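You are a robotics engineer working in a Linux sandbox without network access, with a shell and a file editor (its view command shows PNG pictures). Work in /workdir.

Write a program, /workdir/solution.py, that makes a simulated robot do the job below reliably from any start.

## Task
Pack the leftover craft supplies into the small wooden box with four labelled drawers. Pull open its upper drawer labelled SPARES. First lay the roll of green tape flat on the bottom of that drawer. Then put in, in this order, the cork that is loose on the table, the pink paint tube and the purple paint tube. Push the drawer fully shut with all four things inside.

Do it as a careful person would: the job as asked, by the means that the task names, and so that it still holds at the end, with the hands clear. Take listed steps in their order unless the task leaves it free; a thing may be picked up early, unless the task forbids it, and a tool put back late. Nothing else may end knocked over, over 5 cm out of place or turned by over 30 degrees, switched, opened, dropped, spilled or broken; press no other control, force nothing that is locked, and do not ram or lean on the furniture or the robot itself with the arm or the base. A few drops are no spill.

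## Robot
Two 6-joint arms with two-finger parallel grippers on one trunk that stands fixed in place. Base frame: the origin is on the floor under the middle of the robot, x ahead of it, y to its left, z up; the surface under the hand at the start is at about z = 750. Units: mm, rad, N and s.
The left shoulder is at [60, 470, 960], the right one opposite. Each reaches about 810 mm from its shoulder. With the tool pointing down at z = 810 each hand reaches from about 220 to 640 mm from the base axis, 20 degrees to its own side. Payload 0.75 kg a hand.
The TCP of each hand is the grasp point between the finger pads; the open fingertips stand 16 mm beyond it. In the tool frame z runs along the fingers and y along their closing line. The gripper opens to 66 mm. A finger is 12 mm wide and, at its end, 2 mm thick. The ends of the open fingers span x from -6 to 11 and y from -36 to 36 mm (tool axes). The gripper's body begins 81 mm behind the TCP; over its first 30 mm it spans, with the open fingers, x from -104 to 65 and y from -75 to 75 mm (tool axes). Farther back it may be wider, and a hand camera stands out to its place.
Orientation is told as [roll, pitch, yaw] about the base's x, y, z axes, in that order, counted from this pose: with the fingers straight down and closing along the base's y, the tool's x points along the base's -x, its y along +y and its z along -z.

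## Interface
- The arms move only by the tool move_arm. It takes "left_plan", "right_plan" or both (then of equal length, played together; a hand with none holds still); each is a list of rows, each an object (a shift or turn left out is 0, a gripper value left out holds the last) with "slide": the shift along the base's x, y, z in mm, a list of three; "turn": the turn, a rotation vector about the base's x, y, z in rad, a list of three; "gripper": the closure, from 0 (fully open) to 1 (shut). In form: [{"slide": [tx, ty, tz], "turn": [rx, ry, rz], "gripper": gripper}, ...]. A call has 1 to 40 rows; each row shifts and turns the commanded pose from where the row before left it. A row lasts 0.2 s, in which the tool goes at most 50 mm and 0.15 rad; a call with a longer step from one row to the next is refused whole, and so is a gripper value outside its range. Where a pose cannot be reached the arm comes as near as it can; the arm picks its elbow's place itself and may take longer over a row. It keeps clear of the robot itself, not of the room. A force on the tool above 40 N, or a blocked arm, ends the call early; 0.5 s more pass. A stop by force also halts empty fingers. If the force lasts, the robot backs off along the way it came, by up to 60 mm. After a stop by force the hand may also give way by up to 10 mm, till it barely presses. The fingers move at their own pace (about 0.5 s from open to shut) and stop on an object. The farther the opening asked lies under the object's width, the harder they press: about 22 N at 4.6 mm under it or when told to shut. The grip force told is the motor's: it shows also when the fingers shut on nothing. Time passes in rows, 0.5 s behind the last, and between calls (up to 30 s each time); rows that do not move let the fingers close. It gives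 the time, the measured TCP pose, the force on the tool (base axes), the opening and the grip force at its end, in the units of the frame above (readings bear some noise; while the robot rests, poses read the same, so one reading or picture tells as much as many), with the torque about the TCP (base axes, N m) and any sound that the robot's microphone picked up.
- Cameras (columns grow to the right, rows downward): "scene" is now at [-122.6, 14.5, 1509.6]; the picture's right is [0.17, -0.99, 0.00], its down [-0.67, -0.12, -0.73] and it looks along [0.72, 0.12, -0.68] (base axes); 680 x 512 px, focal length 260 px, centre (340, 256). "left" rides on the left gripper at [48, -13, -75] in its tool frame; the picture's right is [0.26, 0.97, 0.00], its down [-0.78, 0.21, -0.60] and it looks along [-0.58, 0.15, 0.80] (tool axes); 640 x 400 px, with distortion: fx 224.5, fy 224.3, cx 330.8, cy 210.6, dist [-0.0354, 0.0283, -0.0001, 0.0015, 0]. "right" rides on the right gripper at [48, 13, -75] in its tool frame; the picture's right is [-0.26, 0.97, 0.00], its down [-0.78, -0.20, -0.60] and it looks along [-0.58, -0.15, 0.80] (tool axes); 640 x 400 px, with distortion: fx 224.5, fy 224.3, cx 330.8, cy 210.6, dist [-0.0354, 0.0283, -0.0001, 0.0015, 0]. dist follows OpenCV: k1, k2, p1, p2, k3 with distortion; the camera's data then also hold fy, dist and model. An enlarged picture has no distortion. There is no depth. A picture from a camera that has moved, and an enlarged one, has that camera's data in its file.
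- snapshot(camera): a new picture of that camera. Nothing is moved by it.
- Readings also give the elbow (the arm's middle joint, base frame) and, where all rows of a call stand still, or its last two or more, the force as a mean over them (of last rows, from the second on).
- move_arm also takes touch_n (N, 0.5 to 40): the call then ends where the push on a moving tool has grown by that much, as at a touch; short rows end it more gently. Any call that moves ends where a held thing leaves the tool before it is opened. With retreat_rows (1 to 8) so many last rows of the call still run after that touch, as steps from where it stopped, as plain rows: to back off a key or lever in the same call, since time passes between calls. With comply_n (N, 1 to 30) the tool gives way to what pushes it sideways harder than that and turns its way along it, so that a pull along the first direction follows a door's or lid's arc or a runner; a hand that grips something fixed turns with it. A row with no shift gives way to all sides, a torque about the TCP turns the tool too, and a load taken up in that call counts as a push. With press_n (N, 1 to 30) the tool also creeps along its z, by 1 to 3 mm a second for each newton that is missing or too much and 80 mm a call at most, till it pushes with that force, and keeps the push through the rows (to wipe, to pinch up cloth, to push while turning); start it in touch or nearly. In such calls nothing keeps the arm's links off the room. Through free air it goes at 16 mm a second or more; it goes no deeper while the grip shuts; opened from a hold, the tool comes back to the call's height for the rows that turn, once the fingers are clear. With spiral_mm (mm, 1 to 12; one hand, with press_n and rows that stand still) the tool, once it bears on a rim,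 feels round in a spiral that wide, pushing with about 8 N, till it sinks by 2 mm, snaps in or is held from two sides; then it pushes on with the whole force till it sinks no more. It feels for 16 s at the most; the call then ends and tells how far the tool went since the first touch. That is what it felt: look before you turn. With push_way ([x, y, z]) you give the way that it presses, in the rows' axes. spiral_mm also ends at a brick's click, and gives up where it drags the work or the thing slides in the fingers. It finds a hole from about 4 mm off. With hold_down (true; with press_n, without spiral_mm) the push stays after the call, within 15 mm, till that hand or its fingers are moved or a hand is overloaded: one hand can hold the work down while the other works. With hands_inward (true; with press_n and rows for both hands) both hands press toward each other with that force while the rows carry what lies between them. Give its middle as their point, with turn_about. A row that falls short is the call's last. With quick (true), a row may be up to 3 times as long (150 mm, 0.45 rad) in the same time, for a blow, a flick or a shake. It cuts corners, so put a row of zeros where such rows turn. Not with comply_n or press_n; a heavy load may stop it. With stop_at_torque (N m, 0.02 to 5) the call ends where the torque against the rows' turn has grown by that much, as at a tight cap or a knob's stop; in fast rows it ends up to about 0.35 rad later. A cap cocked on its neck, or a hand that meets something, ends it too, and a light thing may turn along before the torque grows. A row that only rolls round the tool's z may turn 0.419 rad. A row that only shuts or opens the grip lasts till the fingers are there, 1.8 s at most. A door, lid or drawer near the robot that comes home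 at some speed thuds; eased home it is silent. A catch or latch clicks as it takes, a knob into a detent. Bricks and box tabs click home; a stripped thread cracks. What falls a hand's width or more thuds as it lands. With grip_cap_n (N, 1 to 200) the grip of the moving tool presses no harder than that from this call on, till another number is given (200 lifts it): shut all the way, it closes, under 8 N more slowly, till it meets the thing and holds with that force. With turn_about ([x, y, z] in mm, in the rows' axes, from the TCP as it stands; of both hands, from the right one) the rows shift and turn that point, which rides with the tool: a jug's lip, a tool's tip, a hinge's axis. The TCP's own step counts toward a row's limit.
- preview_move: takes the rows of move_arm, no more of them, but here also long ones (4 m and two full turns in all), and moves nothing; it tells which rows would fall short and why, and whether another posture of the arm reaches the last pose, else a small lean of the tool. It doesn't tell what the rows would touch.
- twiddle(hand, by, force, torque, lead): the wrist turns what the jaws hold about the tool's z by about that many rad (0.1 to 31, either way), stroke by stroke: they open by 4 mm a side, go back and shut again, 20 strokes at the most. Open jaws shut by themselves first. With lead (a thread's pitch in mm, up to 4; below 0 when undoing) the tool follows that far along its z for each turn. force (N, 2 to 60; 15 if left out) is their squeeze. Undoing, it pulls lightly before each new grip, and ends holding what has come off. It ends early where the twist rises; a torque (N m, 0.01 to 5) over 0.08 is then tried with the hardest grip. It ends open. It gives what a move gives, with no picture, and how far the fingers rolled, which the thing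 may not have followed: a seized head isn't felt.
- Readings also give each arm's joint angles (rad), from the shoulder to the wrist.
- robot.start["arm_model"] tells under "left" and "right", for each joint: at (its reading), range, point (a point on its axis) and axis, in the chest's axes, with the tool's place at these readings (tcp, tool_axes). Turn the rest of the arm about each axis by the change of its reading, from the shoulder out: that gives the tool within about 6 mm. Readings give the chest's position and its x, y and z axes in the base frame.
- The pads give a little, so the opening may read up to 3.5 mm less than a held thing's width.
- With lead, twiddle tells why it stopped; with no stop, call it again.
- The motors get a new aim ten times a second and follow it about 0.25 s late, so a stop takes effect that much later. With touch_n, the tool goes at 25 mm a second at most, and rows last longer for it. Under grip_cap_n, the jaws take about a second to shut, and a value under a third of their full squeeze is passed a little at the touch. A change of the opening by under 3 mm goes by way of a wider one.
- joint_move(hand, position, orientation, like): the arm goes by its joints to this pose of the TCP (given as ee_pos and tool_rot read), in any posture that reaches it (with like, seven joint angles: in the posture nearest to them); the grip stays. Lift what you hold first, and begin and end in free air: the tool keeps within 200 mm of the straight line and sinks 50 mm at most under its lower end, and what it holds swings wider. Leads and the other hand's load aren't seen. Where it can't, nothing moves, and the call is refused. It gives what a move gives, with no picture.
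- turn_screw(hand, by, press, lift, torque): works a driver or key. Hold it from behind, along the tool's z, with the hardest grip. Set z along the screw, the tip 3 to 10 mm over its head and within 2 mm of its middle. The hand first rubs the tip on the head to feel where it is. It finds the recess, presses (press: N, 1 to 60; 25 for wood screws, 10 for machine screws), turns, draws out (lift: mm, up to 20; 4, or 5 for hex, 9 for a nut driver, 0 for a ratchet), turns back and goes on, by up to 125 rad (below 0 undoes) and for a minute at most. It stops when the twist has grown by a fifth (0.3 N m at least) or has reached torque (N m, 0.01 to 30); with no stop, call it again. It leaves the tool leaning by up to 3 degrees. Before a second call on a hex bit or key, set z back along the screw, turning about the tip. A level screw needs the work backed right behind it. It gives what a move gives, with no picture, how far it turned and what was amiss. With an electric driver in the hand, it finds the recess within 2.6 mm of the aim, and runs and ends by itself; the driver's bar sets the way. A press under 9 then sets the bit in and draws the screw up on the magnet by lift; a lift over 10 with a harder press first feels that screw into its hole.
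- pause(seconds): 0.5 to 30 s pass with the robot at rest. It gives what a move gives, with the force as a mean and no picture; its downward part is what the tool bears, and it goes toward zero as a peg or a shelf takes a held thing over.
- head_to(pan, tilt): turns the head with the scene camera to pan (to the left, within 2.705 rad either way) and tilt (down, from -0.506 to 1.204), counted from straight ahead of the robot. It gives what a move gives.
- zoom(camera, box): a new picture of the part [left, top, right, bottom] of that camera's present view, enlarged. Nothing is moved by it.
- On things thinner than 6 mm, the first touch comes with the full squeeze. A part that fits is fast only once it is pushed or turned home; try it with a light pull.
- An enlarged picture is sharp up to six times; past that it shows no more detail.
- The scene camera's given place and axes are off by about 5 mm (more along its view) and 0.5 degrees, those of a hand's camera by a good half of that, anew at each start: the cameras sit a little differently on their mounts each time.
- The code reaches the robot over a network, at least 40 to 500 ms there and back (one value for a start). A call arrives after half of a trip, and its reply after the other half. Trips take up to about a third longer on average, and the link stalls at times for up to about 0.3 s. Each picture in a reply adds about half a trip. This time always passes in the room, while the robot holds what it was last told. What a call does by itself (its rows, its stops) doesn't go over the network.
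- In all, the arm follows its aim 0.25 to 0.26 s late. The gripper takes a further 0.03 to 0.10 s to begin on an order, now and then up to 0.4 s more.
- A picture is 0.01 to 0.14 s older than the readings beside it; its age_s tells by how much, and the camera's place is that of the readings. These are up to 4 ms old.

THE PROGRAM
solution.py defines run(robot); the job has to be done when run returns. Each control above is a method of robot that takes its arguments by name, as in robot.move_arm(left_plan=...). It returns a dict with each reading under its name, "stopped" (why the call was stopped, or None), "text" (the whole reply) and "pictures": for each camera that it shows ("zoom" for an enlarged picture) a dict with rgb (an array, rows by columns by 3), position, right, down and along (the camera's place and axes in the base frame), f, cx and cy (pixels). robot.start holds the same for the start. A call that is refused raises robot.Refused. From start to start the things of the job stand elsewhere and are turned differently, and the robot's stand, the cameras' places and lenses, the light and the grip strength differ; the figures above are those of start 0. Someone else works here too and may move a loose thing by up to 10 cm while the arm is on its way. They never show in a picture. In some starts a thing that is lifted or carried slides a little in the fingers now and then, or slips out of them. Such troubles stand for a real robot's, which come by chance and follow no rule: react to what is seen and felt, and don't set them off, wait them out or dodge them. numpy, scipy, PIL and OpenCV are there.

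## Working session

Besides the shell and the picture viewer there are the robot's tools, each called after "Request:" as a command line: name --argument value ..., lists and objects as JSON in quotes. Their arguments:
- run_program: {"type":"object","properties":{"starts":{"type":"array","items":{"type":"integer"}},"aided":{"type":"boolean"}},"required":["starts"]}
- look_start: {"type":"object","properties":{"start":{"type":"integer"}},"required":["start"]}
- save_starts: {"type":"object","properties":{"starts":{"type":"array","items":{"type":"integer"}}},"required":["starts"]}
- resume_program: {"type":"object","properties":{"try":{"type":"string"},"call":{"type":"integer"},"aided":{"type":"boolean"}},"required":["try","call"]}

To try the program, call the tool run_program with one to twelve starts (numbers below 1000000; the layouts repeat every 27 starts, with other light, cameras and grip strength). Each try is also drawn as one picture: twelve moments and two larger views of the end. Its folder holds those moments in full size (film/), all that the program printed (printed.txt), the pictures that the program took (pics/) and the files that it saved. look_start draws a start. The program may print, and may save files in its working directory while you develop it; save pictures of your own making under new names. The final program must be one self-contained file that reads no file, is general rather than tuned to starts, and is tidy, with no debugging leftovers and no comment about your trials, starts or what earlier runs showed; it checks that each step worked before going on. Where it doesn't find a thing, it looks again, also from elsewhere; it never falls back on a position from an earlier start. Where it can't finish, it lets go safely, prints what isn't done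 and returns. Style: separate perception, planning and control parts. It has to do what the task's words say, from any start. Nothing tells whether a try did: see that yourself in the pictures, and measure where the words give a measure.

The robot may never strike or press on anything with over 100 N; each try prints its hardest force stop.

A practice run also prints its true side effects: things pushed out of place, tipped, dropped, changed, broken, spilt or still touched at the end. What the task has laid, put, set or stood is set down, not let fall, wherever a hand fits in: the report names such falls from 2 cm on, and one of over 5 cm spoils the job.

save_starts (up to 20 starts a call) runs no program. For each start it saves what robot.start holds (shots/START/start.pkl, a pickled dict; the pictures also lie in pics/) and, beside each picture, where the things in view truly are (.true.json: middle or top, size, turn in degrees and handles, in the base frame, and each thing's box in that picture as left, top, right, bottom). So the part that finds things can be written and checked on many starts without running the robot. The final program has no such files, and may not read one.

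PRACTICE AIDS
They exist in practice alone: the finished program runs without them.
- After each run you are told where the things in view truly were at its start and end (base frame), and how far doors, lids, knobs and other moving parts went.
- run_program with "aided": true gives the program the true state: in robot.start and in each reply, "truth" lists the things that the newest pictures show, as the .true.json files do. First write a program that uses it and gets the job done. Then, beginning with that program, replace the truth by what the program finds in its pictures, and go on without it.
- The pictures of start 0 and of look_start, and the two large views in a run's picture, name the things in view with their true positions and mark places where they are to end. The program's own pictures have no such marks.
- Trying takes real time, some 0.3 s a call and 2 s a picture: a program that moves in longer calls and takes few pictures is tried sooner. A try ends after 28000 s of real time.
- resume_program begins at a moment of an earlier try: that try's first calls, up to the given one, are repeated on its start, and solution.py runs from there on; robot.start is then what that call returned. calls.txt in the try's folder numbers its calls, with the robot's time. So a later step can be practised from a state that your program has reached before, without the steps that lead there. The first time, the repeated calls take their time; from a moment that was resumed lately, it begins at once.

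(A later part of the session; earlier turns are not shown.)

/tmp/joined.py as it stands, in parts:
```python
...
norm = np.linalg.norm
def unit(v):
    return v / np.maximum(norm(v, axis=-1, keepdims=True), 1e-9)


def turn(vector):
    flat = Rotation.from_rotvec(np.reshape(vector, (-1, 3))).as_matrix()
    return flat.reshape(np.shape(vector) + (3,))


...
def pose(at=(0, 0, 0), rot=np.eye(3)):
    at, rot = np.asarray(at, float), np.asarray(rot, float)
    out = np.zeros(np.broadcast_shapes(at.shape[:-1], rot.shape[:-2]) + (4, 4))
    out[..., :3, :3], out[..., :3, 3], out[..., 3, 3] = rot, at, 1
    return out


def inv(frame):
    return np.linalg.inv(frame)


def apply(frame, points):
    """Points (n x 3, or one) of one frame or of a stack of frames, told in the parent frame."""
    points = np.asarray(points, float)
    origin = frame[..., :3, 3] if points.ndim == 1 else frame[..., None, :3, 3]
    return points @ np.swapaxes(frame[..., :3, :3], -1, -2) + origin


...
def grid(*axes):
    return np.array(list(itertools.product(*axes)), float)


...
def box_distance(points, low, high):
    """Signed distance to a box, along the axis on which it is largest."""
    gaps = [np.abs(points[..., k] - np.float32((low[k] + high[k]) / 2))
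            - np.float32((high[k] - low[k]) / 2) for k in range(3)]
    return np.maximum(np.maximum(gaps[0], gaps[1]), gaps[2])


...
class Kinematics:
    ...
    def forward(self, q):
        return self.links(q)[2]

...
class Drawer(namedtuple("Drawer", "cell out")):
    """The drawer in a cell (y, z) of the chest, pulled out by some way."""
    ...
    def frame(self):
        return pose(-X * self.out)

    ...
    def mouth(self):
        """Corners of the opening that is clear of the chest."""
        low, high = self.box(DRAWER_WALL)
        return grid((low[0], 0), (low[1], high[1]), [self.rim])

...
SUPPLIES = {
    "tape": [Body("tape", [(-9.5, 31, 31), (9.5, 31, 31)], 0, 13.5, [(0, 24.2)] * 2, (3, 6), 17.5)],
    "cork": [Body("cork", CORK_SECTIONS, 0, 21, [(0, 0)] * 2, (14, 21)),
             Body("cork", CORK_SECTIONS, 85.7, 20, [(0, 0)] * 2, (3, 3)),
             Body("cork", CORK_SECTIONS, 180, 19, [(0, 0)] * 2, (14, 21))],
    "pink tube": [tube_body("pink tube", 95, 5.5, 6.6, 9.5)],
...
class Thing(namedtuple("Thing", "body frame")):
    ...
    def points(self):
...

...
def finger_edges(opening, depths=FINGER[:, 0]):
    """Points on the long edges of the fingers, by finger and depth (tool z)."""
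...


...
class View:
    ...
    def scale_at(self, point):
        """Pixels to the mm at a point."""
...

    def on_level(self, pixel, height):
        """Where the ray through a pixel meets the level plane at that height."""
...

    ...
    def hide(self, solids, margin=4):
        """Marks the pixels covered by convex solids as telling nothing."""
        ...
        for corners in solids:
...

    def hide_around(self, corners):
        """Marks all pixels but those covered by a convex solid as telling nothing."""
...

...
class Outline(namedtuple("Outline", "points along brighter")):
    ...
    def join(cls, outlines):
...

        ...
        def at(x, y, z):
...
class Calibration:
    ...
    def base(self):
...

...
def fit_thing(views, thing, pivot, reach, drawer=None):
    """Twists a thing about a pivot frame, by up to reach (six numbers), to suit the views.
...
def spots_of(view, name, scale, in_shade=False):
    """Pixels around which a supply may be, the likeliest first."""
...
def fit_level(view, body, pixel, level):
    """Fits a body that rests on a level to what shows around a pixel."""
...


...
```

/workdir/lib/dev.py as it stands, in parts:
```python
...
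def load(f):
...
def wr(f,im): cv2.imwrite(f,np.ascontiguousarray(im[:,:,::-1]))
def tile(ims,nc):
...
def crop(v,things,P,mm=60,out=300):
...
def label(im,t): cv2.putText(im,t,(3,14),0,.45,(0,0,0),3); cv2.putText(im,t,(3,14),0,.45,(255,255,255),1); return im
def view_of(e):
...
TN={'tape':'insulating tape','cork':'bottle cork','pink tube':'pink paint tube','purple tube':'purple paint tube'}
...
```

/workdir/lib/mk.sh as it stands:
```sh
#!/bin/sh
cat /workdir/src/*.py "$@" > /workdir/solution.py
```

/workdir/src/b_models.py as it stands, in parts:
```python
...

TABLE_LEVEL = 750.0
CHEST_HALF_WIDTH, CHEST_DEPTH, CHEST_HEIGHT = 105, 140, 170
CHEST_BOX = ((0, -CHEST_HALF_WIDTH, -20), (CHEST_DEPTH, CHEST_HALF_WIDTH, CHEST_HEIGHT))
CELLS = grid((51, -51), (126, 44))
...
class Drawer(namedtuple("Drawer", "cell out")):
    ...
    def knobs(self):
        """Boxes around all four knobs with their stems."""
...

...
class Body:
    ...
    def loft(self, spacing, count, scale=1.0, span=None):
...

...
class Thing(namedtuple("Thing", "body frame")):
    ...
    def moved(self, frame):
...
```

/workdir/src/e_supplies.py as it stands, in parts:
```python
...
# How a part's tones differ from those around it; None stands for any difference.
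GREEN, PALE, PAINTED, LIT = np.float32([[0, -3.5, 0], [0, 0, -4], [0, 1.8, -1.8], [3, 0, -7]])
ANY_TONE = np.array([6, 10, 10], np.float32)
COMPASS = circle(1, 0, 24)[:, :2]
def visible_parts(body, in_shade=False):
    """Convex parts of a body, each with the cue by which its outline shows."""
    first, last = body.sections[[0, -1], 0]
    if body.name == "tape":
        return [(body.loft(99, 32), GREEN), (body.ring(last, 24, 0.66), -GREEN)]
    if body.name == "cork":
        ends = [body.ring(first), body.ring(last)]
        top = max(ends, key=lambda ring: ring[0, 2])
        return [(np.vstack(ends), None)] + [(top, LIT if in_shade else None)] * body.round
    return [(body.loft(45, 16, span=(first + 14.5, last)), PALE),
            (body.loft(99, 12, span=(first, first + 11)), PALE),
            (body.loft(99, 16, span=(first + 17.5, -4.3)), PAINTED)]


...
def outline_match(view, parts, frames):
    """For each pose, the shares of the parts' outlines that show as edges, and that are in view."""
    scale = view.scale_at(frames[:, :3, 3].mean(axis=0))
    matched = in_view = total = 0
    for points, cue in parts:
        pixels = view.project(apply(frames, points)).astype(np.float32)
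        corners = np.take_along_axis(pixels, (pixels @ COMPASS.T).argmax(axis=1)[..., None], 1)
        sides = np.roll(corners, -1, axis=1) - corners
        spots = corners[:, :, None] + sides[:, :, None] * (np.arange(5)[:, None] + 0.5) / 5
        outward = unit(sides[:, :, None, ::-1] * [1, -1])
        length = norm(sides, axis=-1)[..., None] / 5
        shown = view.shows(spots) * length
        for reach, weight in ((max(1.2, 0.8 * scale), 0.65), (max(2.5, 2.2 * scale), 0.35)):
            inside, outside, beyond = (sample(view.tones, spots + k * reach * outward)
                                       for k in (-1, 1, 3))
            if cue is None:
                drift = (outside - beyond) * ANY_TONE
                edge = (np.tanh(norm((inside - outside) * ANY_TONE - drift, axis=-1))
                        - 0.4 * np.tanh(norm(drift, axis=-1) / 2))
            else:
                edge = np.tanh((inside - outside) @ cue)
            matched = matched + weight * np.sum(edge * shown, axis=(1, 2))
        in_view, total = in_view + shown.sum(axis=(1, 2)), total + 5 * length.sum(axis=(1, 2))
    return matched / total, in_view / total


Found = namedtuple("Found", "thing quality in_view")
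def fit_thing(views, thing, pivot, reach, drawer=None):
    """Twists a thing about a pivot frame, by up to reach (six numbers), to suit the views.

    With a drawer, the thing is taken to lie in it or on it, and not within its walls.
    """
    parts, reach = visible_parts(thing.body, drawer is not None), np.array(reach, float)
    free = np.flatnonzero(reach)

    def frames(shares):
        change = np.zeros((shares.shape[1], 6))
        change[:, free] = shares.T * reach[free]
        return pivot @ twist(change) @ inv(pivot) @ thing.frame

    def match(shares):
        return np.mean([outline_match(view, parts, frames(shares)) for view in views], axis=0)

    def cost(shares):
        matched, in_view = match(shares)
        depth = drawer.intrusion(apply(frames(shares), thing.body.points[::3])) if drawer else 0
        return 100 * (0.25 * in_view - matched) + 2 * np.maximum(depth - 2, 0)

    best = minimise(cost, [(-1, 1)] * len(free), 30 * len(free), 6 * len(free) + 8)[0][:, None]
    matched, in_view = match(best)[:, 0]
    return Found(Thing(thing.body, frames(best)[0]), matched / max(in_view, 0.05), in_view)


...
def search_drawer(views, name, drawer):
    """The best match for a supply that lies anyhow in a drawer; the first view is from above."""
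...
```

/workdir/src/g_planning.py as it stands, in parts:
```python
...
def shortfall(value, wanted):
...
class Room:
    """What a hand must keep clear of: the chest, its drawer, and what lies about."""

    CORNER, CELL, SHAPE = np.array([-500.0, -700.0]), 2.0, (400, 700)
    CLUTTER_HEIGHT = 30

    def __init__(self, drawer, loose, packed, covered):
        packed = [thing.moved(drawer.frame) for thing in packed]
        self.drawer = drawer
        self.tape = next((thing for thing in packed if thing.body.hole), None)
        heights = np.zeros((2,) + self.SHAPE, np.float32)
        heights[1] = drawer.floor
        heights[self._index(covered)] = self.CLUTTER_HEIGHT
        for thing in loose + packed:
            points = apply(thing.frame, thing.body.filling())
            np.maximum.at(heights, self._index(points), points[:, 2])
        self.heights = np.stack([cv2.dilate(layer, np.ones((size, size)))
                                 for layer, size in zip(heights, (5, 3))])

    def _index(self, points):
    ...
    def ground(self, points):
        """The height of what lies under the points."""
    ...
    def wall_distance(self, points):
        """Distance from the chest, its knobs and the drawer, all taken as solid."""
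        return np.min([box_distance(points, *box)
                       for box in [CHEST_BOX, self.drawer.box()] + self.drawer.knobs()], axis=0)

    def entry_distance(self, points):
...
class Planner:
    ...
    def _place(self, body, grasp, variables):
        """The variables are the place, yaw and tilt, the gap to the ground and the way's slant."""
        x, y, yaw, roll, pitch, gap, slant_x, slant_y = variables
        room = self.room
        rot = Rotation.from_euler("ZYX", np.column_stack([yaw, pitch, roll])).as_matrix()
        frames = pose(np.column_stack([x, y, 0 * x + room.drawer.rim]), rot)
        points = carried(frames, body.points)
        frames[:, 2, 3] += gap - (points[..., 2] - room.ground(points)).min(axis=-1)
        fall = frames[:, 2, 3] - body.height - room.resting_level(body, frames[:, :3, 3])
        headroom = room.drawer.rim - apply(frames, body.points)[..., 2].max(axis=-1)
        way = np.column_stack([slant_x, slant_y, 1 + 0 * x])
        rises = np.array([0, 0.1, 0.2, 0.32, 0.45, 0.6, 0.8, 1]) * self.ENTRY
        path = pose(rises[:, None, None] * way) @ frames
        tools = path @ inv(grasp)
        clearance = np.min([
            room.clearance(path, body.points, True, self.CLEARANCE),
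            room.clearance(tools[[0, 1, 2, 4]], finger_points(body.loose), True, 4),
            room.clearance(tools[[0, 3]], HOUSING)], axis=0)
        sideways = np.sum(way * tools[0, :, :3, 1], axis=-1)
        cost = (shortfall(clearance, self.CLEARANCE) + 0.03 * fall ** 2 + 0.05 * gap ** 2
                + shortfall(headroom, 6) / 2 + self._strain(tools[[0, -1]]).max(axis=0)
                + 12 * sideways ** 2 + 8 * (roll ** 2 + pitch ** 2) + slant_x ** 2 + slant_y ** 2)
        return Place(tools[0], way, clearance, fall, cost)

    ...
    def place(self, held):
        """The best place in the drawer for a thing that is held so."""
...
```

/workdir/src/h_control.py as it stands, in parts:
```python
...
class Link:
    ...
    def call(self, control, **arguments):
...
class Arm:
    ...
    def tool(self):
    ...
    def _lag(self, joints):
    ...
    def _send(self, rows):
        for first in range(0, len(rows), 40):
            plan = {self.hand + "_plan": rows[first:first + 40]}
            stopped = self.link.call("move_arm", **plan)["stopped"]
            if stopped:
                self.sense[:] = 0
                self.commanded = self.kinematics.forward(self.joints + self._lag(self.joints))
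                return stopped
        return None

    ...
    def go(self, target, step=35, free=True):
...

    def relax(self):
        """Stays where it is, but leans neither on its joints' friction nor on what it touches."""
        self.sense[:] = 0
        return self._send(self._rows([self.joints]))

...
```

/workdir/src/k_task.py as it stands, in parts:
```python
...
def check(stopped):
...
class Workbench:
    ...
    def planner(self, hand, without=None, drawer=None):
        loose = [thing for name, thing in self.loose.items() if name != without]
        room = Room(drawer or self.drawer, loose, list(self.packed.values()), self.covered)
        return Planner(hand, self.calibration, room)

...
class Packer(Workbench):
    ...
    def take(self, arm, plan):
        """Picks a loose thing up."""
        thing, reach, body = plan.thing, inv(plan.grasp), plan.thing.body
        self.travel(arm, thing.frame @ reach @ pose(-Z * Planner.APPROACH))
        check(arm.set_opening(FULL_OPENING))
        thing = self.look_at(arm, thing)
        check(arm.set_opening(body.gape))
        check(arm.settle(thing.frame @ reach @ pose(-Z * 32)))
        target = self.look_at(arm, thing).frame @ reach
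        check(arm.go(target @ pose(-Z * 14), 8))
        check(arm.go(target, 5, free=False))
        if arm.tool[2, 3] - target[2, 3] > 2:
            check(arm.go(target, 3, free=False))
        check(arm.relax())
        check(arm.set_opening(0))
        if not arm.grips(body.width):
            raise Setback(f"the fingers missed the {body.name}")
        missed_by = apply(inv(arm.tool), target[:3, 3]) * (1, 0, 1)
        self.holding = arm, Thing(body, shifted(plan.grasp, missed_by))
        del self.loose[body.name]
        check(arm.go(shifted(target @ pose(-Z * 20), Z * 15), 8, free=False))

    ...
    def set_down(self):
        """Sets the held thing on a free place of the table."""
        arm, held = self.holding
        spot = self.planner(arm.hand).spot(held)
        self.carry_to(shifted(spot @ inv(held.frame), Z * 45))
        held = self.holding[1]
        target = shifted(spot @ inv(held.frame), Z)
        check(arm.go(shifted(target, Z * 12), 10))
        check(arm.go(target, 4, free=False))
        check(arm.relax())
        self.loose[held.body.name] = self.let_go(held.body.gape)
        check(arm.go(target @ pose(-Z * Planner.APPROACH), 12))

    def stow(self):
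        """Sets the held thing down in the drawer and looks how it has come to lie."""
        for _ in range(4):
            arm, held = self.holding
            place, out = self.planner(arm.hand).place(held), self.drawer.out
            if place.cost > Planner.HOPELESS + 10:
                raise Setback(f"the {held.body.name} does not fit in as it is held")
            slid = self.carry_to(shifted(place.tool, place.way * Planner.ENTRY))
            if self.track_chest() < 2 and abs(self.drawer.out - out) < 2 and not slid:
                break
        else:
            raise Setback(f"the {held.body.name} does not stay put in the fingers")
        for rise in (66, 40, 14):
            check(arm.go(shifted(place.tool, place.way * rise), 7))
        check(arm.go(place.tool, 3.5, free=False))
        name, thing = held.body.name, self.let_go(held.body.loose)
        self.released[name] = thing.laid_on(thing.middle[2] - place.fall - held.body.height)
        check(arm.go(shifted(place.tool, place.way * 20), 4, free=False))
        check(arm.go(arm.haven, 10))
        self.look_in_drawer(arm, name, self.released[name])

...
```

View /workdir/start0/pics/000_scene.png

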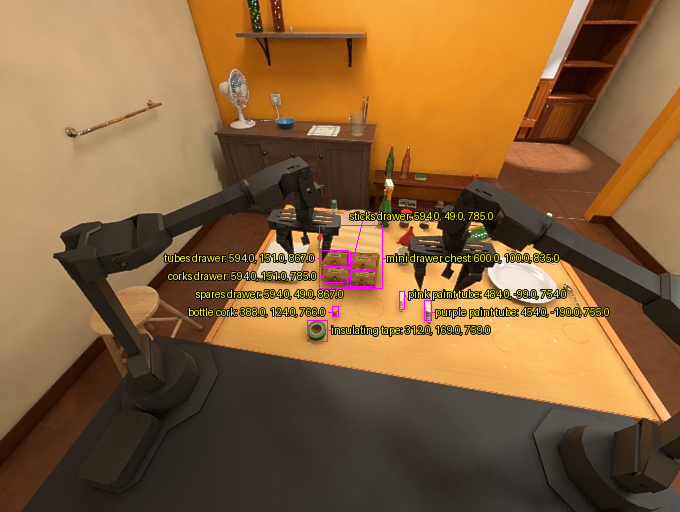

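```bash
cd /workdir && cat > lib/drawerset.py <<'E'
def drawer_cases(pattern):
    for f in sorted(glob.glob(f'/workdir/runs/{pattern}/log.pkl')):
        L=pickle.load(open(f,'rb'))
        if not isinstance(L,list): continue
        for i,e in enumerate(L):
            if 'look_in_drawer' in e['tag'] and e['cam']=='zoom' and L[i-1]['cam']!='zoom' and e['fits'] and e['fits'][-1][1]:
                name=e['fits'][-1][1][0]; dr=Drawer(*e['drawer']); vs=[]
                for x in (L[i-1],e):
                    v=view_of(x)
                    if x['cam']!='zoom': v.hide(apply(x['tools'][x['cam']],finger_edges(x['open'][x['cam']])[:, :4]).reshape(2,-1,3),3)
                    v.hide_around(dr.mouth); vs.append(v)
                tr={t['name']:t for t in (L[i-1]['truth'] or [])+(e['truth'] or [])}
                def w(n):
                    if n not in tr or 'spares drawer' not in tr: return None
                    d=tr['spares drawer']; return np.array(tr[n]['centre'])-np.array(d['centre'])+np.array([64-dr.out,-51,126-9])
                yield f.split('/')[-2],e['n'],name,vs,dr,w(TN[name]),w(TN[name]+' cap')
E
cat > /tmp/t1.py <<'E'
exec(open('/workdir/lib/dev.py').read()); exec(open('/workdir/lib/drawerset.py').read())
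for d,n,name,vs,dr,mid,cap in drawer_cases('01[56]_*'):
    print(d,n,name,mid,cap)
L=pickle.load(open('/workdir/runs/016_start23/log.pkl','rb'))
for e in L:
    if e['n']==234: print([ (t['name'],t['centre'],t.get('size')) for t in e['truth']]); print([t for t in e['truth'] if 'purple' in t['name']])
E
python /tmp/t1.py
```

```text
016_start10 80 tape [-39. -55. 104.] None
016_start10 111 cork [-44.4 -53.  110. ] None
016_start10 142 pink tube [-16.4 -29.  117. ] [-60.4 -37.  120. ]
016_start10 173 purple tube [ -9.4 -44.  119. ] [-50.4 -39.  137. ]
016_start12 81 tape [-53.2 -47.  104. ] None
016_start12 133 cork [-51. -47. 110.] None
016_start12 165 pink tube [-18. -61. 117.] [-62. -60. 120.]
016_start12 197 purple tube [-18. -20. 112.] [ 26. -22. 102.]
016_start23 81 tape [-38.4 -55.  104. ] None
016_start23 112 cork [-38.8 -51.  110. ] None
016_start23 183 pink tube [-26.6 -76.  117. ] [-70.6 -75.  120. ]
016_start23 236 purple tube [-15.4 -76.  126. ] [-59.4 -78.  134. ]
016_start23 244 purple tube [-15.4 -76.  126. ] [-59.4 -78.  134. ]
016_start8 78 tape [-54.8 -55.  104. ] None
016_start8 109 cork [-50.4 -52.  110. ] None
016_start8 140 pink tube [-11.4 -55.  115. ] [-51.4 -52.  133. ]
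016_start8 926 purple tube [ -0.4 -53.  110. ] [-26.4 -18.  102. ]Traceback (most recent call last):
  File "/tmp/t1.py", line 6, in <module>
    if e['n']==234: print([ (t['name'],t['centre'],t.get('size')) for t in e['truth']]); print([t for t in e['truth'] if 'purple' in t['name']])
                                       ~^^^^^^^^^^
KeyError: 'centre'
```

```bash
cd /workdir && python - <<'E'
import re
p='src/e_supplies.py'; s=open(p).read()
s=s.replace('''    """For each pose, the shares of the parts' outlines that show as edges, and that are in view."""
''','''    """For each pose, the length of the outlines: as far as edges show, as in view, and in all."""
''')
s=s.replace('''    return matched / total, in_view / total
''','''    return np.array([matched, in_view, total])
''')
s=s.replace('''    def match(shares):
        return np.mean([outline_match(view, parts, frames(shares)) for view in views], axis=0)

    def cost(shares):
        matched, in_view = match(shares)
''','''    def match(shares):
        return np.mean([outline_match(view, parts, frames(shares)) / length
                        for view, length in zip(views, lengths)], axis=0)

    def cost(shares):
        matched, in_view, _ = match(shares)
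''')
s=s.replace('''    free = np.flatnonzero(reach)
''','''    free = np.flatnonzero(reach)
    lengths = [outline_match(view, parts, thing.frame[None])[2] for view in views]
''')
s=s.replace('''    matched, in_view = match(best)[:, 0]
    return Found(Thing(thing.body, frames(best)[0]), matched / max(in_view, 0.05), in_view)''','''    matched, in_view, total = match(best)[:, 0]
    return Found(Thing(thing.body, frames(best)[0]), matched / max(in_view, 0.05), in_view / total)''')
open(p,'w').write(s)
E
cat > /tmp/t1.py <<'E'
exec(open('/workdir/lib/dev.py').read()); exec(open('/workdir/lib/drawerset.py').read())
import time
ims=[]
for d,n,name,vs,dr,mid,cap in drawer_cases(sys.argv[1]):
    if sys.argv[2] not in name: continue
    t=time.time(); f=search_drawer(vs,name,dr); th=f and f.thing
    if not f: print(d,n,name,None); continue
    c=apply(th.frame,th.body.posture@[0,0,-44])
    print(d,n,name,'q %.2f %.2f'%(f.quality,f.in_view),'mid err',None if mid is None else th.middle-mid,'cap err',None if cap is None else c-cap,'top %.0f'%th.points[:,2].max(),'%.1fs'%(time.time()-t))
    for v in vs: ims.append(label(crop(v,[th],dr.mouth.mean(axis=0)-Z*35,75,300),f'{d[-7:]} {n} {f.quality:.2f}'))
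wr('/workdir/view/indrawer.png',tile(ims,4))
E
python /tmp/t1.py '016_*' e
```

```text
016_start10 80 tape q 0.69 0.74 mid err [-0.84 -0.56  3.6 ] cap err None top 120 0.4s
016_start10 142 pink tube q 0.58 0.82 mid err [-5.22  0.44  7.  ] cap err [-4.41  0.05  4.87] top 131 3.5s
016_start10 173 purple tube q 0.49 0.89 mid err [-28.3    5.31  12.31] cap err [ 49.47  -8.09 -28.36] top 160 4.3s
016_start12 81 tape q 0.65 0.64 mid err [-0.53  0.33  2.58] cap err None top 117 0.5s
016_start12 165 pink tube q 0.71 0.81 mid err [-3.   -0.68  0.25] cap err [-2.96 -0.29 -1.43] top 125 4.4s
016_start12 197 purple tube q 0.50 0.96 mid err [ 1.58 -2.09  5.99] cap err [-1.7  -0.67 -0.67] top 145 4.3s
016_start23 81 tape q 0.71 0.73 mid err [-3.35 -0.2   4.35] cap err None top 120 0.4s
016_start23 183 pink tube q 0.61 0.72 mid err [-3.01 -0.25  1.16] cap err [-2.99 -0.1  -1.47] top 125 4.5s
016_start23 236 purple tube q 0.54 0.79 mid err [-38.23  -0.24  21.07] cap err [ 41.92   3.82 -11.94] top 180 4.4s
016_start23 244 purple tube q 0.54 0.80 mid err [-37.75  -0.39  20.49] cap err [ 42.74   3.84 -11.99] top 179 4.0s
016_start8 78 tape q 0.66 0.65 mid err [-1.48 -0.02  3.05] cap err None top 119 0.4s
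016_start8 140 pink tube q 0.54 1.00 mid err [-3.85 -0.68  1.76] cap err [-3.05 -0.86  3.54] top 143 4.1s
016_start8 926 purple tube q 0.56 0.93 mid err [3.42 2.13 5.94] cap err [5.89 2.81 3.51] top 137 3.9s
```

```bash
cd /workdir && cat > /tmp/t2.py <<'E'
exec(open('/workdir/lib/dev.py').read()); exec(open('/workdir/lib/drawerset.py').read())
cases=[c for c in drawer_cases(sys.argv[1]) if 'tube' in c[2] and c[6] is not None]
def search(views,name,drawer):
    body, view, level = SUPPLIES[name][0], views[0], drawer.floor + 25
    matches = []
    for pixel in spots_of(view, name, view.scale_at(drawer.mouth.mean(axis=0) - Z * 35), True)[:1]:
        spot = view.on_level(pixel, level + body.height)
        slant = turn(np.cross(Z, unit(view.frame[:3, 3] - spot)))
        rot = fit_level(view, body, pixel, level).thing.frame[:3, :3]
        for yaw, roll in grid((0, np.pi), (0, np.pi / 2)):
            start = pose(spot, rot @ turn(Z * yaw) @ turn(X * roll)) @ pose(X * body.band)
            found = fit_thing(views, Thing(body, start), pose(spot, slant @ rot),(12, 12, 42, 0.85, 0.85, 0.4), drawer)
            matches.append(found._replace(quality=found.quality * np.sqrt(found.in_view)))
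    return matches
for cue in eval(sys.argv[2]):
    PALE=None if cue is None else np.float32(cue); print('cue',cue)
    for d,n,name,vs,dr,mid,cap in cases:
        ms=search(vs,name,dr)
        print(' ',d,n,name[:4],' | '.join('%.2f e%3.0f/%3.0f t%3.0f'%(f.quality,norm(f.thing.middle-mid),norm(apply(f.thing.frame,f.thing.body.posture@[0,0,-44])-cap),f.thing.points[:,2].max()) for f in sorted(ms,key=lambda f:-f.quality)))
E
(OMP_NUM_THREADS=1 python /tmp/t2.py '016_*' '[(0,0,-4),(2,0,-4)]' > /tmp/o1 & OMP_NUM_THREADS=1 python /tmp/t2.py '016_*' '[None,(3,-4,-7)]' > /tmp/o2; wait); cat /tmp/o1 /tmp/o2
```

```text
cue (0, 0, -4)
  016_start10 142 pink 0.58 e  9/  7 t131 | 0.52 e 41/ 45 t172 | 0.52 e 41/ 44 t172 | 0.51 e 14/  6 t143
  016_start10 173 purp 0.49 e 31/ 58 t160 | 0.48 e 31/ 58 t159 | 0.41 e  2/ 11 t153 | 0.34 e 16/ 21 t164
  016_start12 165 pink 0.71 e  3/  3 t125 | 0.56 e 16/  6 t157 | 0.53 e 39/ 46 t170 | 0.50 e 38/ 47 t162
  016_start12 197 purp 0.50 e  7/  2 t145 | 0.48 e  2/  1 t133 | 0.28 e 41/ 53 t187 | 0.26 e 43/ 56 t184
  016_start23 183 pink 0.61 e  3/  3 t125 | 0.48 e  3/  4 t123 | 0.47 e 41/ 43 t178 | 0.47 e 41/ 43 t178
  016_start23 236 purp 0.54 e 44/ 44 t180 | 0.53 e 43/ 45 t179 | 0.48 e  4/ 17 t147 | 0.46 e  7/ 17 t155
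  016_start23 244 purp 0.54 e 43/ 45 t179 | 0.54 e 42/ 45 t178 | 0.48 e  5/ 17 t149 | 0.46 e  7/ 18 t156
  016_start8 140 pink 0.54 e  4/  5 t143 | 0.48 e 38/ 50 t166 | 0.46 e 42/ 45 t171 | 0.43 e 42/ 12 t195
  016_start8 926 purp 0.56 e  7/  7 t137 | 0.55 e  8/  9 t141 | 0.46 e 38/ 42 t161 | 0.42 e 37/ 43 t163
cue (2, 0, -4)
  016_start10 142 pink 0.73 e  9/ 11 t137 | 0.66 e 16/  3 t152 | 0.60 e 42/ 43 t176 | 0.55 e 41/ 45 t166
  016_start10 173 purp 0.55 e  2/  9 t152 | 0.53 e 31/ 58 t160 | 0.52 e 31/ 58 t158 | 0.41 e 23/ 25 t150
  016_start12 165 pink 0.82 e  3/  3 t124 | 0.72 e  3/  4 t124 | 0.61 e 40/ 44 t173 | 0.49 e 35/ 55 t161
  016_start12 197 purp 0.61 e  7/  1 t146 | 0.57 e  4/  1 t136 | 0.33 e 42/ 59 t190 | 0.32 e 41/ 51 t184
  016_start23 183 pink 0.75 e  3/  3 t125 | 0.61 e  3/  4 t124 | 0.57 e 38/ 46 t173 | 0.55 e 41/ 44 t170
  016_start23 236 purp 0.61 e  3/ 16 t140 | 0.61 e 11/  1 t146 | 0.60 e 42/ 45 t176 | 0.60 e 42/ 45 t177
  016_start23 244 purp 0.61 e  2/ 17 t139 | 0.61 e 41/ 47 t174 | 0.59 e 38/ 49 t176 | 0.57 e 12/  1 t149
  016_start8 140 pink 0.69 e  4/  4 t143 | 0.64 e 19/ 22 t159 | 0.61 e 36/ 51 t171 | 0.54 e 29/ 60 t145
  016_start8 926 purp 0.70 e  6/  8 t136 | 0.66 e  8/  9 t142 | 0.46 e 38/ 43 t165 | 0.42 e 46/ 39 t167
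cue None
  016_start10 142 pink 0.65 e 12/ 12 t136 | 0.59 e 20/ 11 t148 | 0.58 e 41/ 43 t175 | 0.52 e 42/ 43 t160
  016_start10 173 purp 0.61 e  5/  4 t147 | 0.54 e  6/  4 t148 | 0.54 e 34/ 55 t157 | 0.51 e 40/ 49 t167
  016_start12 165 pink 0.70 e 16/ 15 t139 | 0.66 e 16/ 20 t144 | 0.55 e 40/ 62 t172 | 0.54 e 40/ 63 t173
  016_start12 197 purp 0.58 e  2/  3 t126 | 0.58 e  2/  2 t126 | 0.38 e 41/ 53 t184 | 0.38 e 40/ 50 t185
  016_start23 183 pink 0.63 e  4/  4 t124 | 0.60 e  3/  5 t127 | 0.58 e 42/ 43 t171 | 0.57 e 40/ 45 t172
  016_start23 236 purp 0.56 e  4/  9 t140 | 0.55 e 12/  8 t152 | 0.55 e 39/ 48 t176 | 0.50 e 34/ 52 t165
  016_start23 244 purp 0.62 e  4/  4 t145 | 0.55 e 36/ 51 t174 | 0.53 e 18/  3 t165 | 0.50 e 33/ 53 t161
  016_start8 140 pink 0.69 e  7/  8 t145 | 0.60 e 16/ 15 t147 | 0.57 e 40/ 43 t169 | 0.53 e 43/ 51 t150
  016_start8 926 purp 0.68 e  7/  8 t143 | 0.68 e  9/  8 t142 | 0.63 e 38/ 45 t155 | 0.60 e 34/ 47 t149
cue (3, -4, -7)
  016_start10 142 pink 0.72 e  5/  4 t127 | 0.67 e 17/  4 t152 | 0.56 e 30/ 57 t145 | 0.52 e 30/ 57 t145
  016_start10 173 purp 0.65 e  1/ 10 t153 | 0.63 e 45/ 43 t190 | 0.57 e 31/ 58 t158 | 0.50 e 21/ 25 t167
  016_start12 165 pink 0.80 e  3/  4 t123 | 0.60 e 26/  6 t177 | 0.54 e 29/ 62 t115 | 0.50 e 35/ 54 t160
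  016_start12 197 purp 0.67 e  8/  2 t148 | 0.63 e  4/  1 t137 | 0.42 e 28/ 61 t174 | 0.35 e 41/ 51 t184
  016_start23 183 pink 0.74 e  3/  3 t126 | 0.64 e  6/  9 t138 | 0.55 e 43/ 46 t165 | 0.53 e 45/ 46 t177
  016_start23 236 purp 0.70 e  2/  1 t143 | 0.65 e 43/ 45 t176 | 0.63 e 39/ 49 t174 | 0.62 e  6/  2 t142
  016_start23 244 purp 0.71 e  2/  1 t142 | 0.63 e 38/ 49 t174 | 0.62 e 11/  2 t147 | 0.59 e 24/ 69 t132
  016_start8 140 pink 0.76 e  1/  4 t143 | 0.62 e 39/ 48 t169 | 0.56 e 37/ 51 t159 | 0.50 e 36/  8 t184
  016_start8 926 purp 0.74 e  7/  7 t137 | 0.69 e  9/ 10 t144 | 0.52 e 39/ 42 t162 | 0.51 e 41/ 42 t164
```

```bash
cd /workdir && python - <<'E'
def sub(p,*pairs):
    s=open(p).read()
    for a,b in pairs:
        assert s.count(a)==1,(p,a,s.count(a))
        s=s.replace(a,b)
    open(p,'w').write(s)
sub('src/e_supplies.py',
('''GREEN, PALE, PAINTED, LIT = np.float32([[0, -3.5, 0], [0, 0, -4], [0, 1.8, -1.8], [3, 0, -7]])
''','''GREEN, PALE, PAINTED = np.float32([[0, -3.5, 0], [0, 0, -4], [0, 1.8, -1.8]])
LIT, SHINY = np.float32([[3, 0, -7], [3, -4, -7]])
'''),
('''    return [(body.loft(45, 16, span=(first + 14.5, last)), PALE),
            (body.loft(99, 12, span=(first, first + 11)), PALE),
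''','''    metal = SHINY if in_shade else PALE
    return [(body.loft(45, 16, span=(first + 14.5, last)), metal),
            (body.loft(99, 12, span=(first, first + 11)), metal),
'''),
('''            matches.append(found._replace(quality=found.quality * np.sqrt(found.in_view)))
''','''            odds = 0.85 if found.thing.points[:, 2].max() > drawer.rim else 1
            matches.append(found._replace(quality=found.quality * np.sqrt(found.in_view) * odds))
'''))
sub('src/b_models.py',
('''TABLE_LEVEL = 750.0
''','''TABLE_LEVEL = 750.0
TRUNK_FRONT, TRUNK_TOP = 178.0, 848.0
'''))
sub('src/g_planning.py',
('''    """What a hand must keep clear of: the chest, its drawer, and what lies about."""

    CORNER, CELL, SHAPE = np.array([-500.0, -700.0]), 2.0, (400, 700)
    CLUTTER_HEIGHT = 30

    def __init__(self, drawer, loose, packed, covered):
        packed = [thing.moved(drawer.frame) for thing in packed]
        self.drawer = drawer
''','''    """What a hand must keep clear of: the robot's trunk, the chest, and what lies about.

    What is packed counts only up to some height; above that it is light and gives way.
    """

    CORNER, CELL, SHAPE = np.array([-500.0, -700.0]), 2.0, (400, 700)
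    CLUTTER_HEIGHT, PACKED_HEIGHT = 30, 35

    def __init__(self, base, drawer, loose, packed, covered):
        packed = [thing.moved(drawer.frame) for thing in packed]
        self.to_base, self.drawer = inv(base).astype(np.float32), drawer
'''),
('''            np.maximum.at(heights, self._index(points), points[:, 2])
''','''            np.maximum.at(heights, self._index(points), points[:, 2])
        heights[1] = np.minimum(heights[1], drawer.floor + self.PACKED_HEIGHT)
'''),
('''        """Distance from the chest, its knobs and the drawer, all taken as solid."""
        return np.min([box_distance(points, *box)
                       for box in [CHEST_BOX, self.drawer.box()] + self.drawer.knobs()], axis=0)
''','''        """Distance from the trunk, the chest, its knobs and the drawer, all taken as solid."""
        ahead, _, up = (points @ row[:3] + row[3] for row in self.to_base[:3])
        boxes = [CHEST_BOX, self.drawer.box()] + self.drawer.knobs()
        return np.min([np.maximum(ahead - TRUNK_FRONT, up - TRUNK_TOP)]
                      + [box_distance(points, *box) for box in boxes], axis=0)
'''),
('''        frames[:, 2, 3] += gap - (points[..., 2] - room.ground(points)).min(axis=-1)
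''','''        ground = room.ground(points)
        frames[:, 2, 3] += gap - (points[..., 2] - ground).min(axis=-1)
'''),
('''                + 12 * sideways ** 2 + 8''','''                + 0.015 * shortfall(room.drawer.floor + 20, ground.max(axis=-1))
                + 12 * sideways ** 2 + 8'''))
sub('src/h_control.py',
('''            stopped = self.link.call("move_arm", **plan)["stopped"]
            if stopped:
                self.sense[:] = 0
                self.commanded = self.kinematics.forward(self.joints + self._lag(self.joints))
                return stopped
''','''            reply = self.link.call("move_arm", **plan)
            if reply["stopped"] or "out of reach" in reply["text"]:
                self.sense[:] = 0
                self.commanded = self.kinematics.forward(self.joints + self._lag(self.joints))
                return reply["stopped"]
'''),
('''    def relax(self):''','''    def lower(self, target):
        """Goes slowly to a pose at which it may touch something."""
        for _ in range(2):
            stopped = self.go(target, 4, free=False)
            if stopped or self.tool[2, 3] - target[2, 3] < 2.5:
                return stopped
        return "the hand is held back" if self.tool[2, 3] - target[2, 3] > 9 else None

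    def relax(self):'''))
sub('src/k_task.py',
('''        room = Room(drawer or self.drawer, loose, list(self.packed.values()), self.covered)
''','''        room = Room(self.calibration.base(), drawer or self.drawer, loose,
                    list(self.packed.values()), self.covered)
'''),
('''        check(arm.go(target, 5, free=False))
        if arm.tool[2, 3] - target[2, 3] > 2:
            check(arm.go(target, 3, free=False))
''','''        check(arm.lower(target))
'''),
('''        check(arm.go(target, 4, free=False))
        check(arm.relax())
        self.loose''','''        check(arm.lower(target))
        check(arm.relax())
        self.loose'''),
('''        check(arm.go(place.tool, 3.5, free=False))
''','''        check(arm.lower(place.tool))
'''))
E
cat lib/seq.py; grep -hE "^[0-9]+ (stow|take|set_down)<" runs/016_start{10,12,23}/trace.txt | cut -c1-150 | awk 'NR>0' | sed -n 1,60p
```

```text
exec(open('lib/dev.py').read())
import time
def sim(s,out=93.):
    T=pickle.load(open('/workdir/shots/%d/start.pkl'%s,'rb')).get('truth') or json.load(open('/workdir/shots/%d/pics/000_scene.true.json'%s))['things']
    T=T+sum([json.load(open(f))['things'] for f in glob.glob('/workdir/shots/%d/pics/*true.json'%s)],[])
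    o=chest_true(T); cal=nominal(o[0]+70,o[1]); dr=Drawer(CELLS[2],out)
    loose={}
    for n in SUPPLIES:
        c=true_at(T,n); b=SUPPLIES[n][0]
        c={'pink tube':np.array([-48,-200,0]),'purple tube':np.array([-78,-291,0])}.get(n,None if c is None else c-o)
        if c is None: return
        loose[n]=Thing(b,flat_pose(c[0],c[1],b.height,0))
    packed={}; txt='start %d chest %s\n'%(s,o[:2])
    for n in SUPPLIES:
        for k in range(3):
            t=time.time()
            room=Room(dr,[x for m,x in loose.items() if m!=n],[x.moved(inv(dr.frame)) for x in packed.values()],np.zeros((0,3)))
            pl={h:Planner(h,cal,room) for h in HANDS}
            p=plan_move(list(pl.values()),loose[n])
            if p is None: txt+='  %s NONE\n'%n; break
            if p.aside is not None:
                txt+='  %s aside %s %.1f %s\n'%(n,p.hand,p.cost,p.aside[:2,3]); loose[n]=Thing(p.thing.body,p.aside); continue
            q=pl[p.hand].place(Thing(p.thing.body,p.grasp)); F=q.tool@p.grasp
            txt+='  %-11s %-5s plan %.1f place %.1f clear %.1f fall %.1f lean %.0f at %s ypr %s way %s %.0fs\n'%(n,p.hand,p.cost,q.cost,q.clearance,q.fall,np.degrees(np.arccos(-p.grasp[2,2])),F[:3,3].round(),Rotation.from_matrix(F[:3,:3]).as_euler('ZYX',degrees=True).round(),q.way[:2],time.time()-t)
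            packed[n]=Thing(p.thing.body,flat_pose(F[0,3],F[1,3],F[2,3]-q.fall,np.arctan2(F[1,0],F[0,0]))); del loose[n]; break
    print(txt,end='',flush=True)
for s in sys.argv[1:]: sim(int(s))
54 take<pack opening 66.0 -> 66.2 tcp [-216.4  198.3   76.8]
56 take<pack opening 42.0 -> 42.3 tcp [-216.8  198.7   76.4]
57 take<pack l 3 [-214.7  186.6   53.7] err [-3.   2.8 -0.6] 1.2 F [-10.4, 5.8, 5.0] w 42.3 el 2.04 
58 take<pack l 1 [-214.7  186.6   53.7] err [-0.6  0.7 -0.4] 0.4 F [-4.9, 3.3, 4.5] w 42.3 el 2.04 
60 take<pack l 3 [-216.5  180.5   37. ] err [-0.7 -0.3  1.3] 0.1 F [-5.4, 4.0, 5.7] w 42.3 el 2.04 
61 take<pack l 4 [-217.8  175.4   24. ] err [1.2 0.5 0.4] 0.1 F [-9.8, 6.2, 6.3] w 42.3 el 2.03 
63 take<pack opening 0 -> 14.3 tcp [-216.   176.7   24.2]
64 take<pack l 5 [-216.   182.7   57.5] err [-0.1 -0.6  1.3] 0.7 F [11.6, -7.3, -9.6] w 14.3 el 2.04 
68 stow<pack l 4 [-43.9 -47.7 209.2] err [-3.3 -5.9  4.5] 1.6 F [3.8, -3.8, 6.8] w 14.2 el 0.85 
69 stow<pack l 5 [-34.9 -48.5 183.2] err [-3.4 -4.1  0.7] 1.0 F [-0.4, 0.7, 4.6] w 14.2 el 0.86 
70 stow<pack l 5 [-25.8 -49.3 157.2] err [-2.4 -1.3 -5. ] 0.6 F [-20.6, 19.9, -0.8] w 14.2 el 0.84 
71 stow<pack l 4 [-20.9 -49.7 143.2] err [-1.1  0.1 -1.4] 0.3 F [-15.0, 12.9, 1.7] w 14.2 el 0.83 
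73 stow<pack l 6 [-27.9 -49.1 163.2] err [-0.   2.1 -3.6] 0.8 F [10.3, -7.1, -5.9] w 21.2 el 0.85 
74 stow<pack l 8 [-50.6 -47.2 228.2] err [-0.2 -0.5  0.5] 0.3 F [8.0, -7.9, -5.2] w 21.2 el 0.84 
85 take<pack opening 66.0 -> 65.5 tcp [-139.6    7.6   68.7]
87 take<pack opening 41 -> 40.5 tcp [-139.5    7.2   68.7]
88 take<pack l 3 [-119.5    6.6   57. ] err [-4.   0.2 -0.5] 1.2 F [-9.3, 12.7, 6.4] w 40.5 el 1.61 
89 take<pack l 1 [-119.5    6.6   57. ] err [-2.4 -0.2 -0. ] 1.0 F [-8.1, 13.6, 6.0] w 40.5 el 1.61 
90 take<pack l 1 [-119.5    6.6   57. ] err [-1.5  0.3 -0. ] 0.7 F [-7.8, 14.3, 6.5] w 40.5 el 1.60 
92 take<pack l 3 [-100.7    4.4   46. ] err [-1.6  1.3 -1.7] 0.1 F [-10.9, 11.6, 7.7] w 40.5 el 1.54 
93 take<pack l 3 [-89.8   2.9  37.4] err [-0.5  0.2 -1. ] 0.2 F [-10.7, 12.9, 6.4] w 40.5 el 1.49 
95 take<pack opening 0 -> 20.0 tcp [-89.4   2.5  37.4]
96 take<pack l 4 [-105.4    5.1   64.7] err [ 0.5 -0.6 -0.9] 0.4 F [11.7, -13.6, -10.4] w 20.0 el 1.55 
100 stow<pack l 3 [-53.  -44.6 220.6] err [-0.  -0.7 -0.5] 0.8 F [3.9, -3.1, 6.9] w 20.0 el 0.85 
101 stow<pack l 4 [-47.6 -50.2 194.6] err [-1.3 -0.5  0.4] 0.4 F [4.7, -2.8, 6.3] w 20.0 el 0.87 
102 stow<pack l 4 [-42.2 -55.8 168.6] err [-1.5  0.2 -1.4] 0.3 F [-20.2, 19.8, -0.9] w 20.0 el 0.85 
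103 stow<pack l 4 [-39.3 -58.9 154.6] err [-1.2 -0.4 -1.4] 0.3 F [-19.5, 18.1, -0.2] w 20.0 el 0.83 
105 stow<pack l 7 [-43.5 -54.5 174.6] err [-0.4 -1.5  1. ] 0.5 F [23.2, -22.7, -1.8] w 28.1 el 0.85 
106 stow<pack l 7 [-57.  -40.4 239.6] err [ 0.8 -2.1  0.5] 0.2 F [2.4, -2.0, -7.0] w 28.1 el 0.84 
116 take<pack opening 66.0 -> 65.3 tcp [-125.2 -196.2   51.2]
118 take<pack opening 33.9 -> 33.7 tcp [-126.  -196.1   50.1]
119 take<pack r 3 [-104.3 -199.    36.8] err [-1.8  2.3 -0.6] 0.6 F [-8.3, -9.3, 6.8] w 33.7 el 1.84 
120 take<pack r 1 [-104.3 -199.    36.8] err [-0.9  1.6 -0.5] 0.3 F [-4.6, -4.9, 6.1] w 33.7 el 1.84 
121 take<pack r 1 [-104.3 -199.    36.8] err [-0.   0.6 -0.4] 0.2 F [-0.6, 0.7, -1.2] w 33.7 el 1.84 
123 take<pack r 3 [ -88.7 -199.1   25.9] err [ 0.5 -0.7 -0.5] 0.5 F [-9.4, -9.0, 8.5] w 33.7 el 1.79 
124 take<pack r 3 [ -77.6 -199.1   17.4] err [-0.4  0.4  0.5] 0.4 F [-10.8, -9.5, 7.4] w 33.8 el 1.76 
126 take<pack opening 0 -> 12.6 tcp [ -77.5 -197.9   18.5]
127 take<pack r 4 [ -93.5 -199.    44.5] err [ 1.7 -0.5  3.1] 0.5 F [9.5, 10.1, -11.5] w 12.6 el 1.82 
131 stow<pack r 3 [-76.2 -55.1 215.9] err [0.1 2.3 2.2] 0.6 F [-0.7, -0.6, 3.5] w 12.6 el 0.92 
132 stow<pack r 5 [-65.5 -50.  189.9] err [-1.2 -0.8 -2.8] 0.3 F [-16.9, -20.1, -2.2] w 12.6 el 0.91 
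133 stow<pack r 4 [-54.9 -44.9 163.9] err [-0.8 -2.2 -0.4] 0.4 F [-17.9, -21.1, -2.1] w 12.6 el 0.86 
134 stow<pack r 5 [-49.2 -42.2 149.9] err [ 1.2 -0.8 -0.5] 0.1 F [-19.8, -23.1, -3.3] w 12.6 el 0.82 
136 stow<pack r 6 [-57.4 -46.1 169.9] err [ 1.3 -0.4  2.9] 0.4 F [21.6, 23.7, -1.1] w 20.7 el 0.87 
137 stow<pack r 7 [-83.9 -58.8 234.9] err [1.1 0.6 1.9] 0.2 F [19.1, 22.1, 2.5] w 20.7 el 0.92 
147 take<pack opening 66.0 -> 65.9 tcp [-146.2 -292.6   50.1]
149 take<pack opening 36.2 -> 36.1 tcp [-146.8 -294.1   49.2]
150 take<pack r 3 [-123.5 -290.3   39.3] err [-2.6 -1.5 -0. ] 0.8 F [-9.3, -5.9, 7.1] w 36.1 el 2.18 
151 take<pack r 1 [-123.5 -290.3   39.3] err [-1.6 -0.3 -1. ] 0.7 F [-7.1, -8.8, 7.7] w 36.1 el 2.17 
152 take<pack r 1 [-123.5 -290.3   39.3] err [-0.9  1.  -1. ] 0.5 F [-5.9, -6.4, 6.2] w 36.1 el 2.16 
154 take<pack r 3 [-109.2 -290.2   27.3] err [-1.6  0.4 -0.1] 0.4 F [-8.6, -5.1, 8.4] w 36.1 el 2.12 
155 take<pack r 4 [ -98.8 -290.2   17.9] err [-1.9  0.5  1.4] 0.3 F [-9.5, -5.7, 7.7] w 36.1 el 2.09 
157 take<pack opening 0 -> 15.6 tcp [-100.9 -288.9   20. ]
158 take<pack r 4 [-113.7 -290.2   46.3] err [1.7 1.9 3.7] 0.6 F [9.4, 7.3, -11.3] w 15.6 el 2.13 
162 stow<pack r 4 [-94.6 -59.8 219.2] err [-0.9  1.8  1.6] 0.4 F [-14.8, -20.2, -4.1] w 15.6 el 1.06 
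163 stow<pack r 6 [-72.1 -55.5 193.2] err [-0.6  0.9 -1.8] 0.5 F [-16.6, -20.4, -2.8] w 15.6 el 0.99 
164 stow<pack r 5 [-49.5 -51.2 167.2] err [-0.4 -1.2 -0.2] 0.2 F [-17.6, -20.6, 0.0] w 15.6 el 0.91 
165 stow<pack r 6 [-37.4 -48.9 153.2] err [-0.2  0.4 -0.4] 0.3 F [-19.9, -23.7, -1.6] w 15.6 el 0.84 
167 stow<pack r 7 [-54.7 -52.2 173.2] err [-0.3  0.5  2.6] 0.4 F [15.9, 17.8, -2.8] w 23.8 el 0.92 
168 stow<pack r 9 [-111.   -62.9  238.2] err [0.1 0.9 2.3] 0.5 F [16.5, 20.5, 2.1] w 23.8 el 1.10 
54 take<pack opening 66.0 -> 65.6 tcp [-189.9   96.2   65.4]
```

```bash
cd /workdir && sed -i 's/room=Room(dr,/room=Room(cal.base(),dr,/' lib/seq.py && lib/mk.sh lib/trace.py && (OMP_NUM_THREADS=1 python lib/seq.py 8 0 > /tmp/o1 & OMP_NUM_THREADS=1 python lib/seq.py 10 12 > /tmp/o2; wait); cat /tmp/o1 /tmp/o2 | cut -c1-170
```

```text
start 8 chest [480.  50.]
  tape        left  plan 3.5 place 2.5 clear 6.4 fall 4.0 lean 19 at [-21. -54. 107.] ypr [89. -4. -0.] way [-0.32  0.11] 4s
  cork        left  plan 8.5 place 3.3 clear 6.3 fall 5.5 lean 16 at [-23. -54. 115.] ypr [-85.   9.  19.] way [-0.34  0.05] 3s
  pink tube   right plan 5.3 place 3.4 clear 6.6 fall 7.2 lean 26 at [-20. -31. 125.] ypr [ 7. 16. 15.] way [-0.63 -0.25] 9s
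  purple tube right plan 12.2 place 11.9 clear 6.8 fall 16.4 lean 12 at [-28. -49. 135.] ypr [-33.  10.  15.] way [-0.66  0.09] 5s
start 0 chest [530. 100.]
  tape        left  plan 4.2 place 4.0 clear 6.5 fall 8.9 lean 14 at [-51. -54. 112.] ypr [-85.  -2.  14.] way [0.   0.01] 4s
  cork        left  plan 4.1 place 2.5 clear 6.0 fall 4.1 lean 16 at [-49. -52. 114.] ypr [-91.  -2.  -2.] way [-0.04  0.42] 3s
  pink tube   right plan 18.9 place 15.5 clear 5.1 fall 14.7 lean 51 at [-34. -36. 133.] ypr [15. 18. 12.] way [-0.33 -0.27] 8s
  purple tube aside right 0.7 [-205.45  -38.8 ]
  purple tube left  plan 7.7 place 6.4 clear 6.8 fall 8.7 lean 26 at [-28. -57. 128.] ypr [  9.  22. -14.] way [-0.48  0.11] 3s
start 10 chest [580.  50.]
  tape        left  plan 13.7 place 12.2 clear 5.3 fall 13.8 lean 27 at [-27. -49. 117.] ypr [-177.    3.   25.] way [-0.35  0.04] 6s
  cork        left  plan 14.4 place 12.4 clear 6.1 fall 18.8 lean 41 at [-25. -47. 129.] ypr [108.  -8. -12.] way [-0.27  0.11] 8s
  pink tube   right plan 12.8 place 10.1 clear 6.5 fall 14.6 lean 50 at [-25. -34. 133.] ypr [11. 12.  9.] way [-0.71 -0.26] 5s
  purple tube right plan 13.8 place 10.7 clear 6.1 fall 14.3 lean 51 at [-22. -35. 133.] ypr [10. 13.  8.] way [-0.76 -0.21] 5s
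start 12 chest [530.   0.]
  tape        right plan 10.4 place 6.6 clear 6.5 fall 12.3 lean 40 at [-51. -48. 116.] ypr [-103.  -18.   13.] way [ 0. -0.] 10s
  cork aside left 0.0 [-200.02   -0.16]
  cork        right plan 4.1 place 3.1 clear 5.7 fall 4.0 lean 7 at [-53. -48. 114.] ypr [-3. -3.  3.] way [-0.34 -0.11] 3s
  pink tube   right plan 7.4 place 6.2 clear 7.1 fall 9.1 lean 29 at [-30. -52. 127.] ypr [ 2. 21.  7.] way [-0.41 -0.12] 2s
  purple tube right plan 8.1 place 7.4 clear 6.9 fall 11.4 lean 14 at [-28. -55. 130.] ypr [-29.  15.  13.] way [-0.5   0.03] 2s
```

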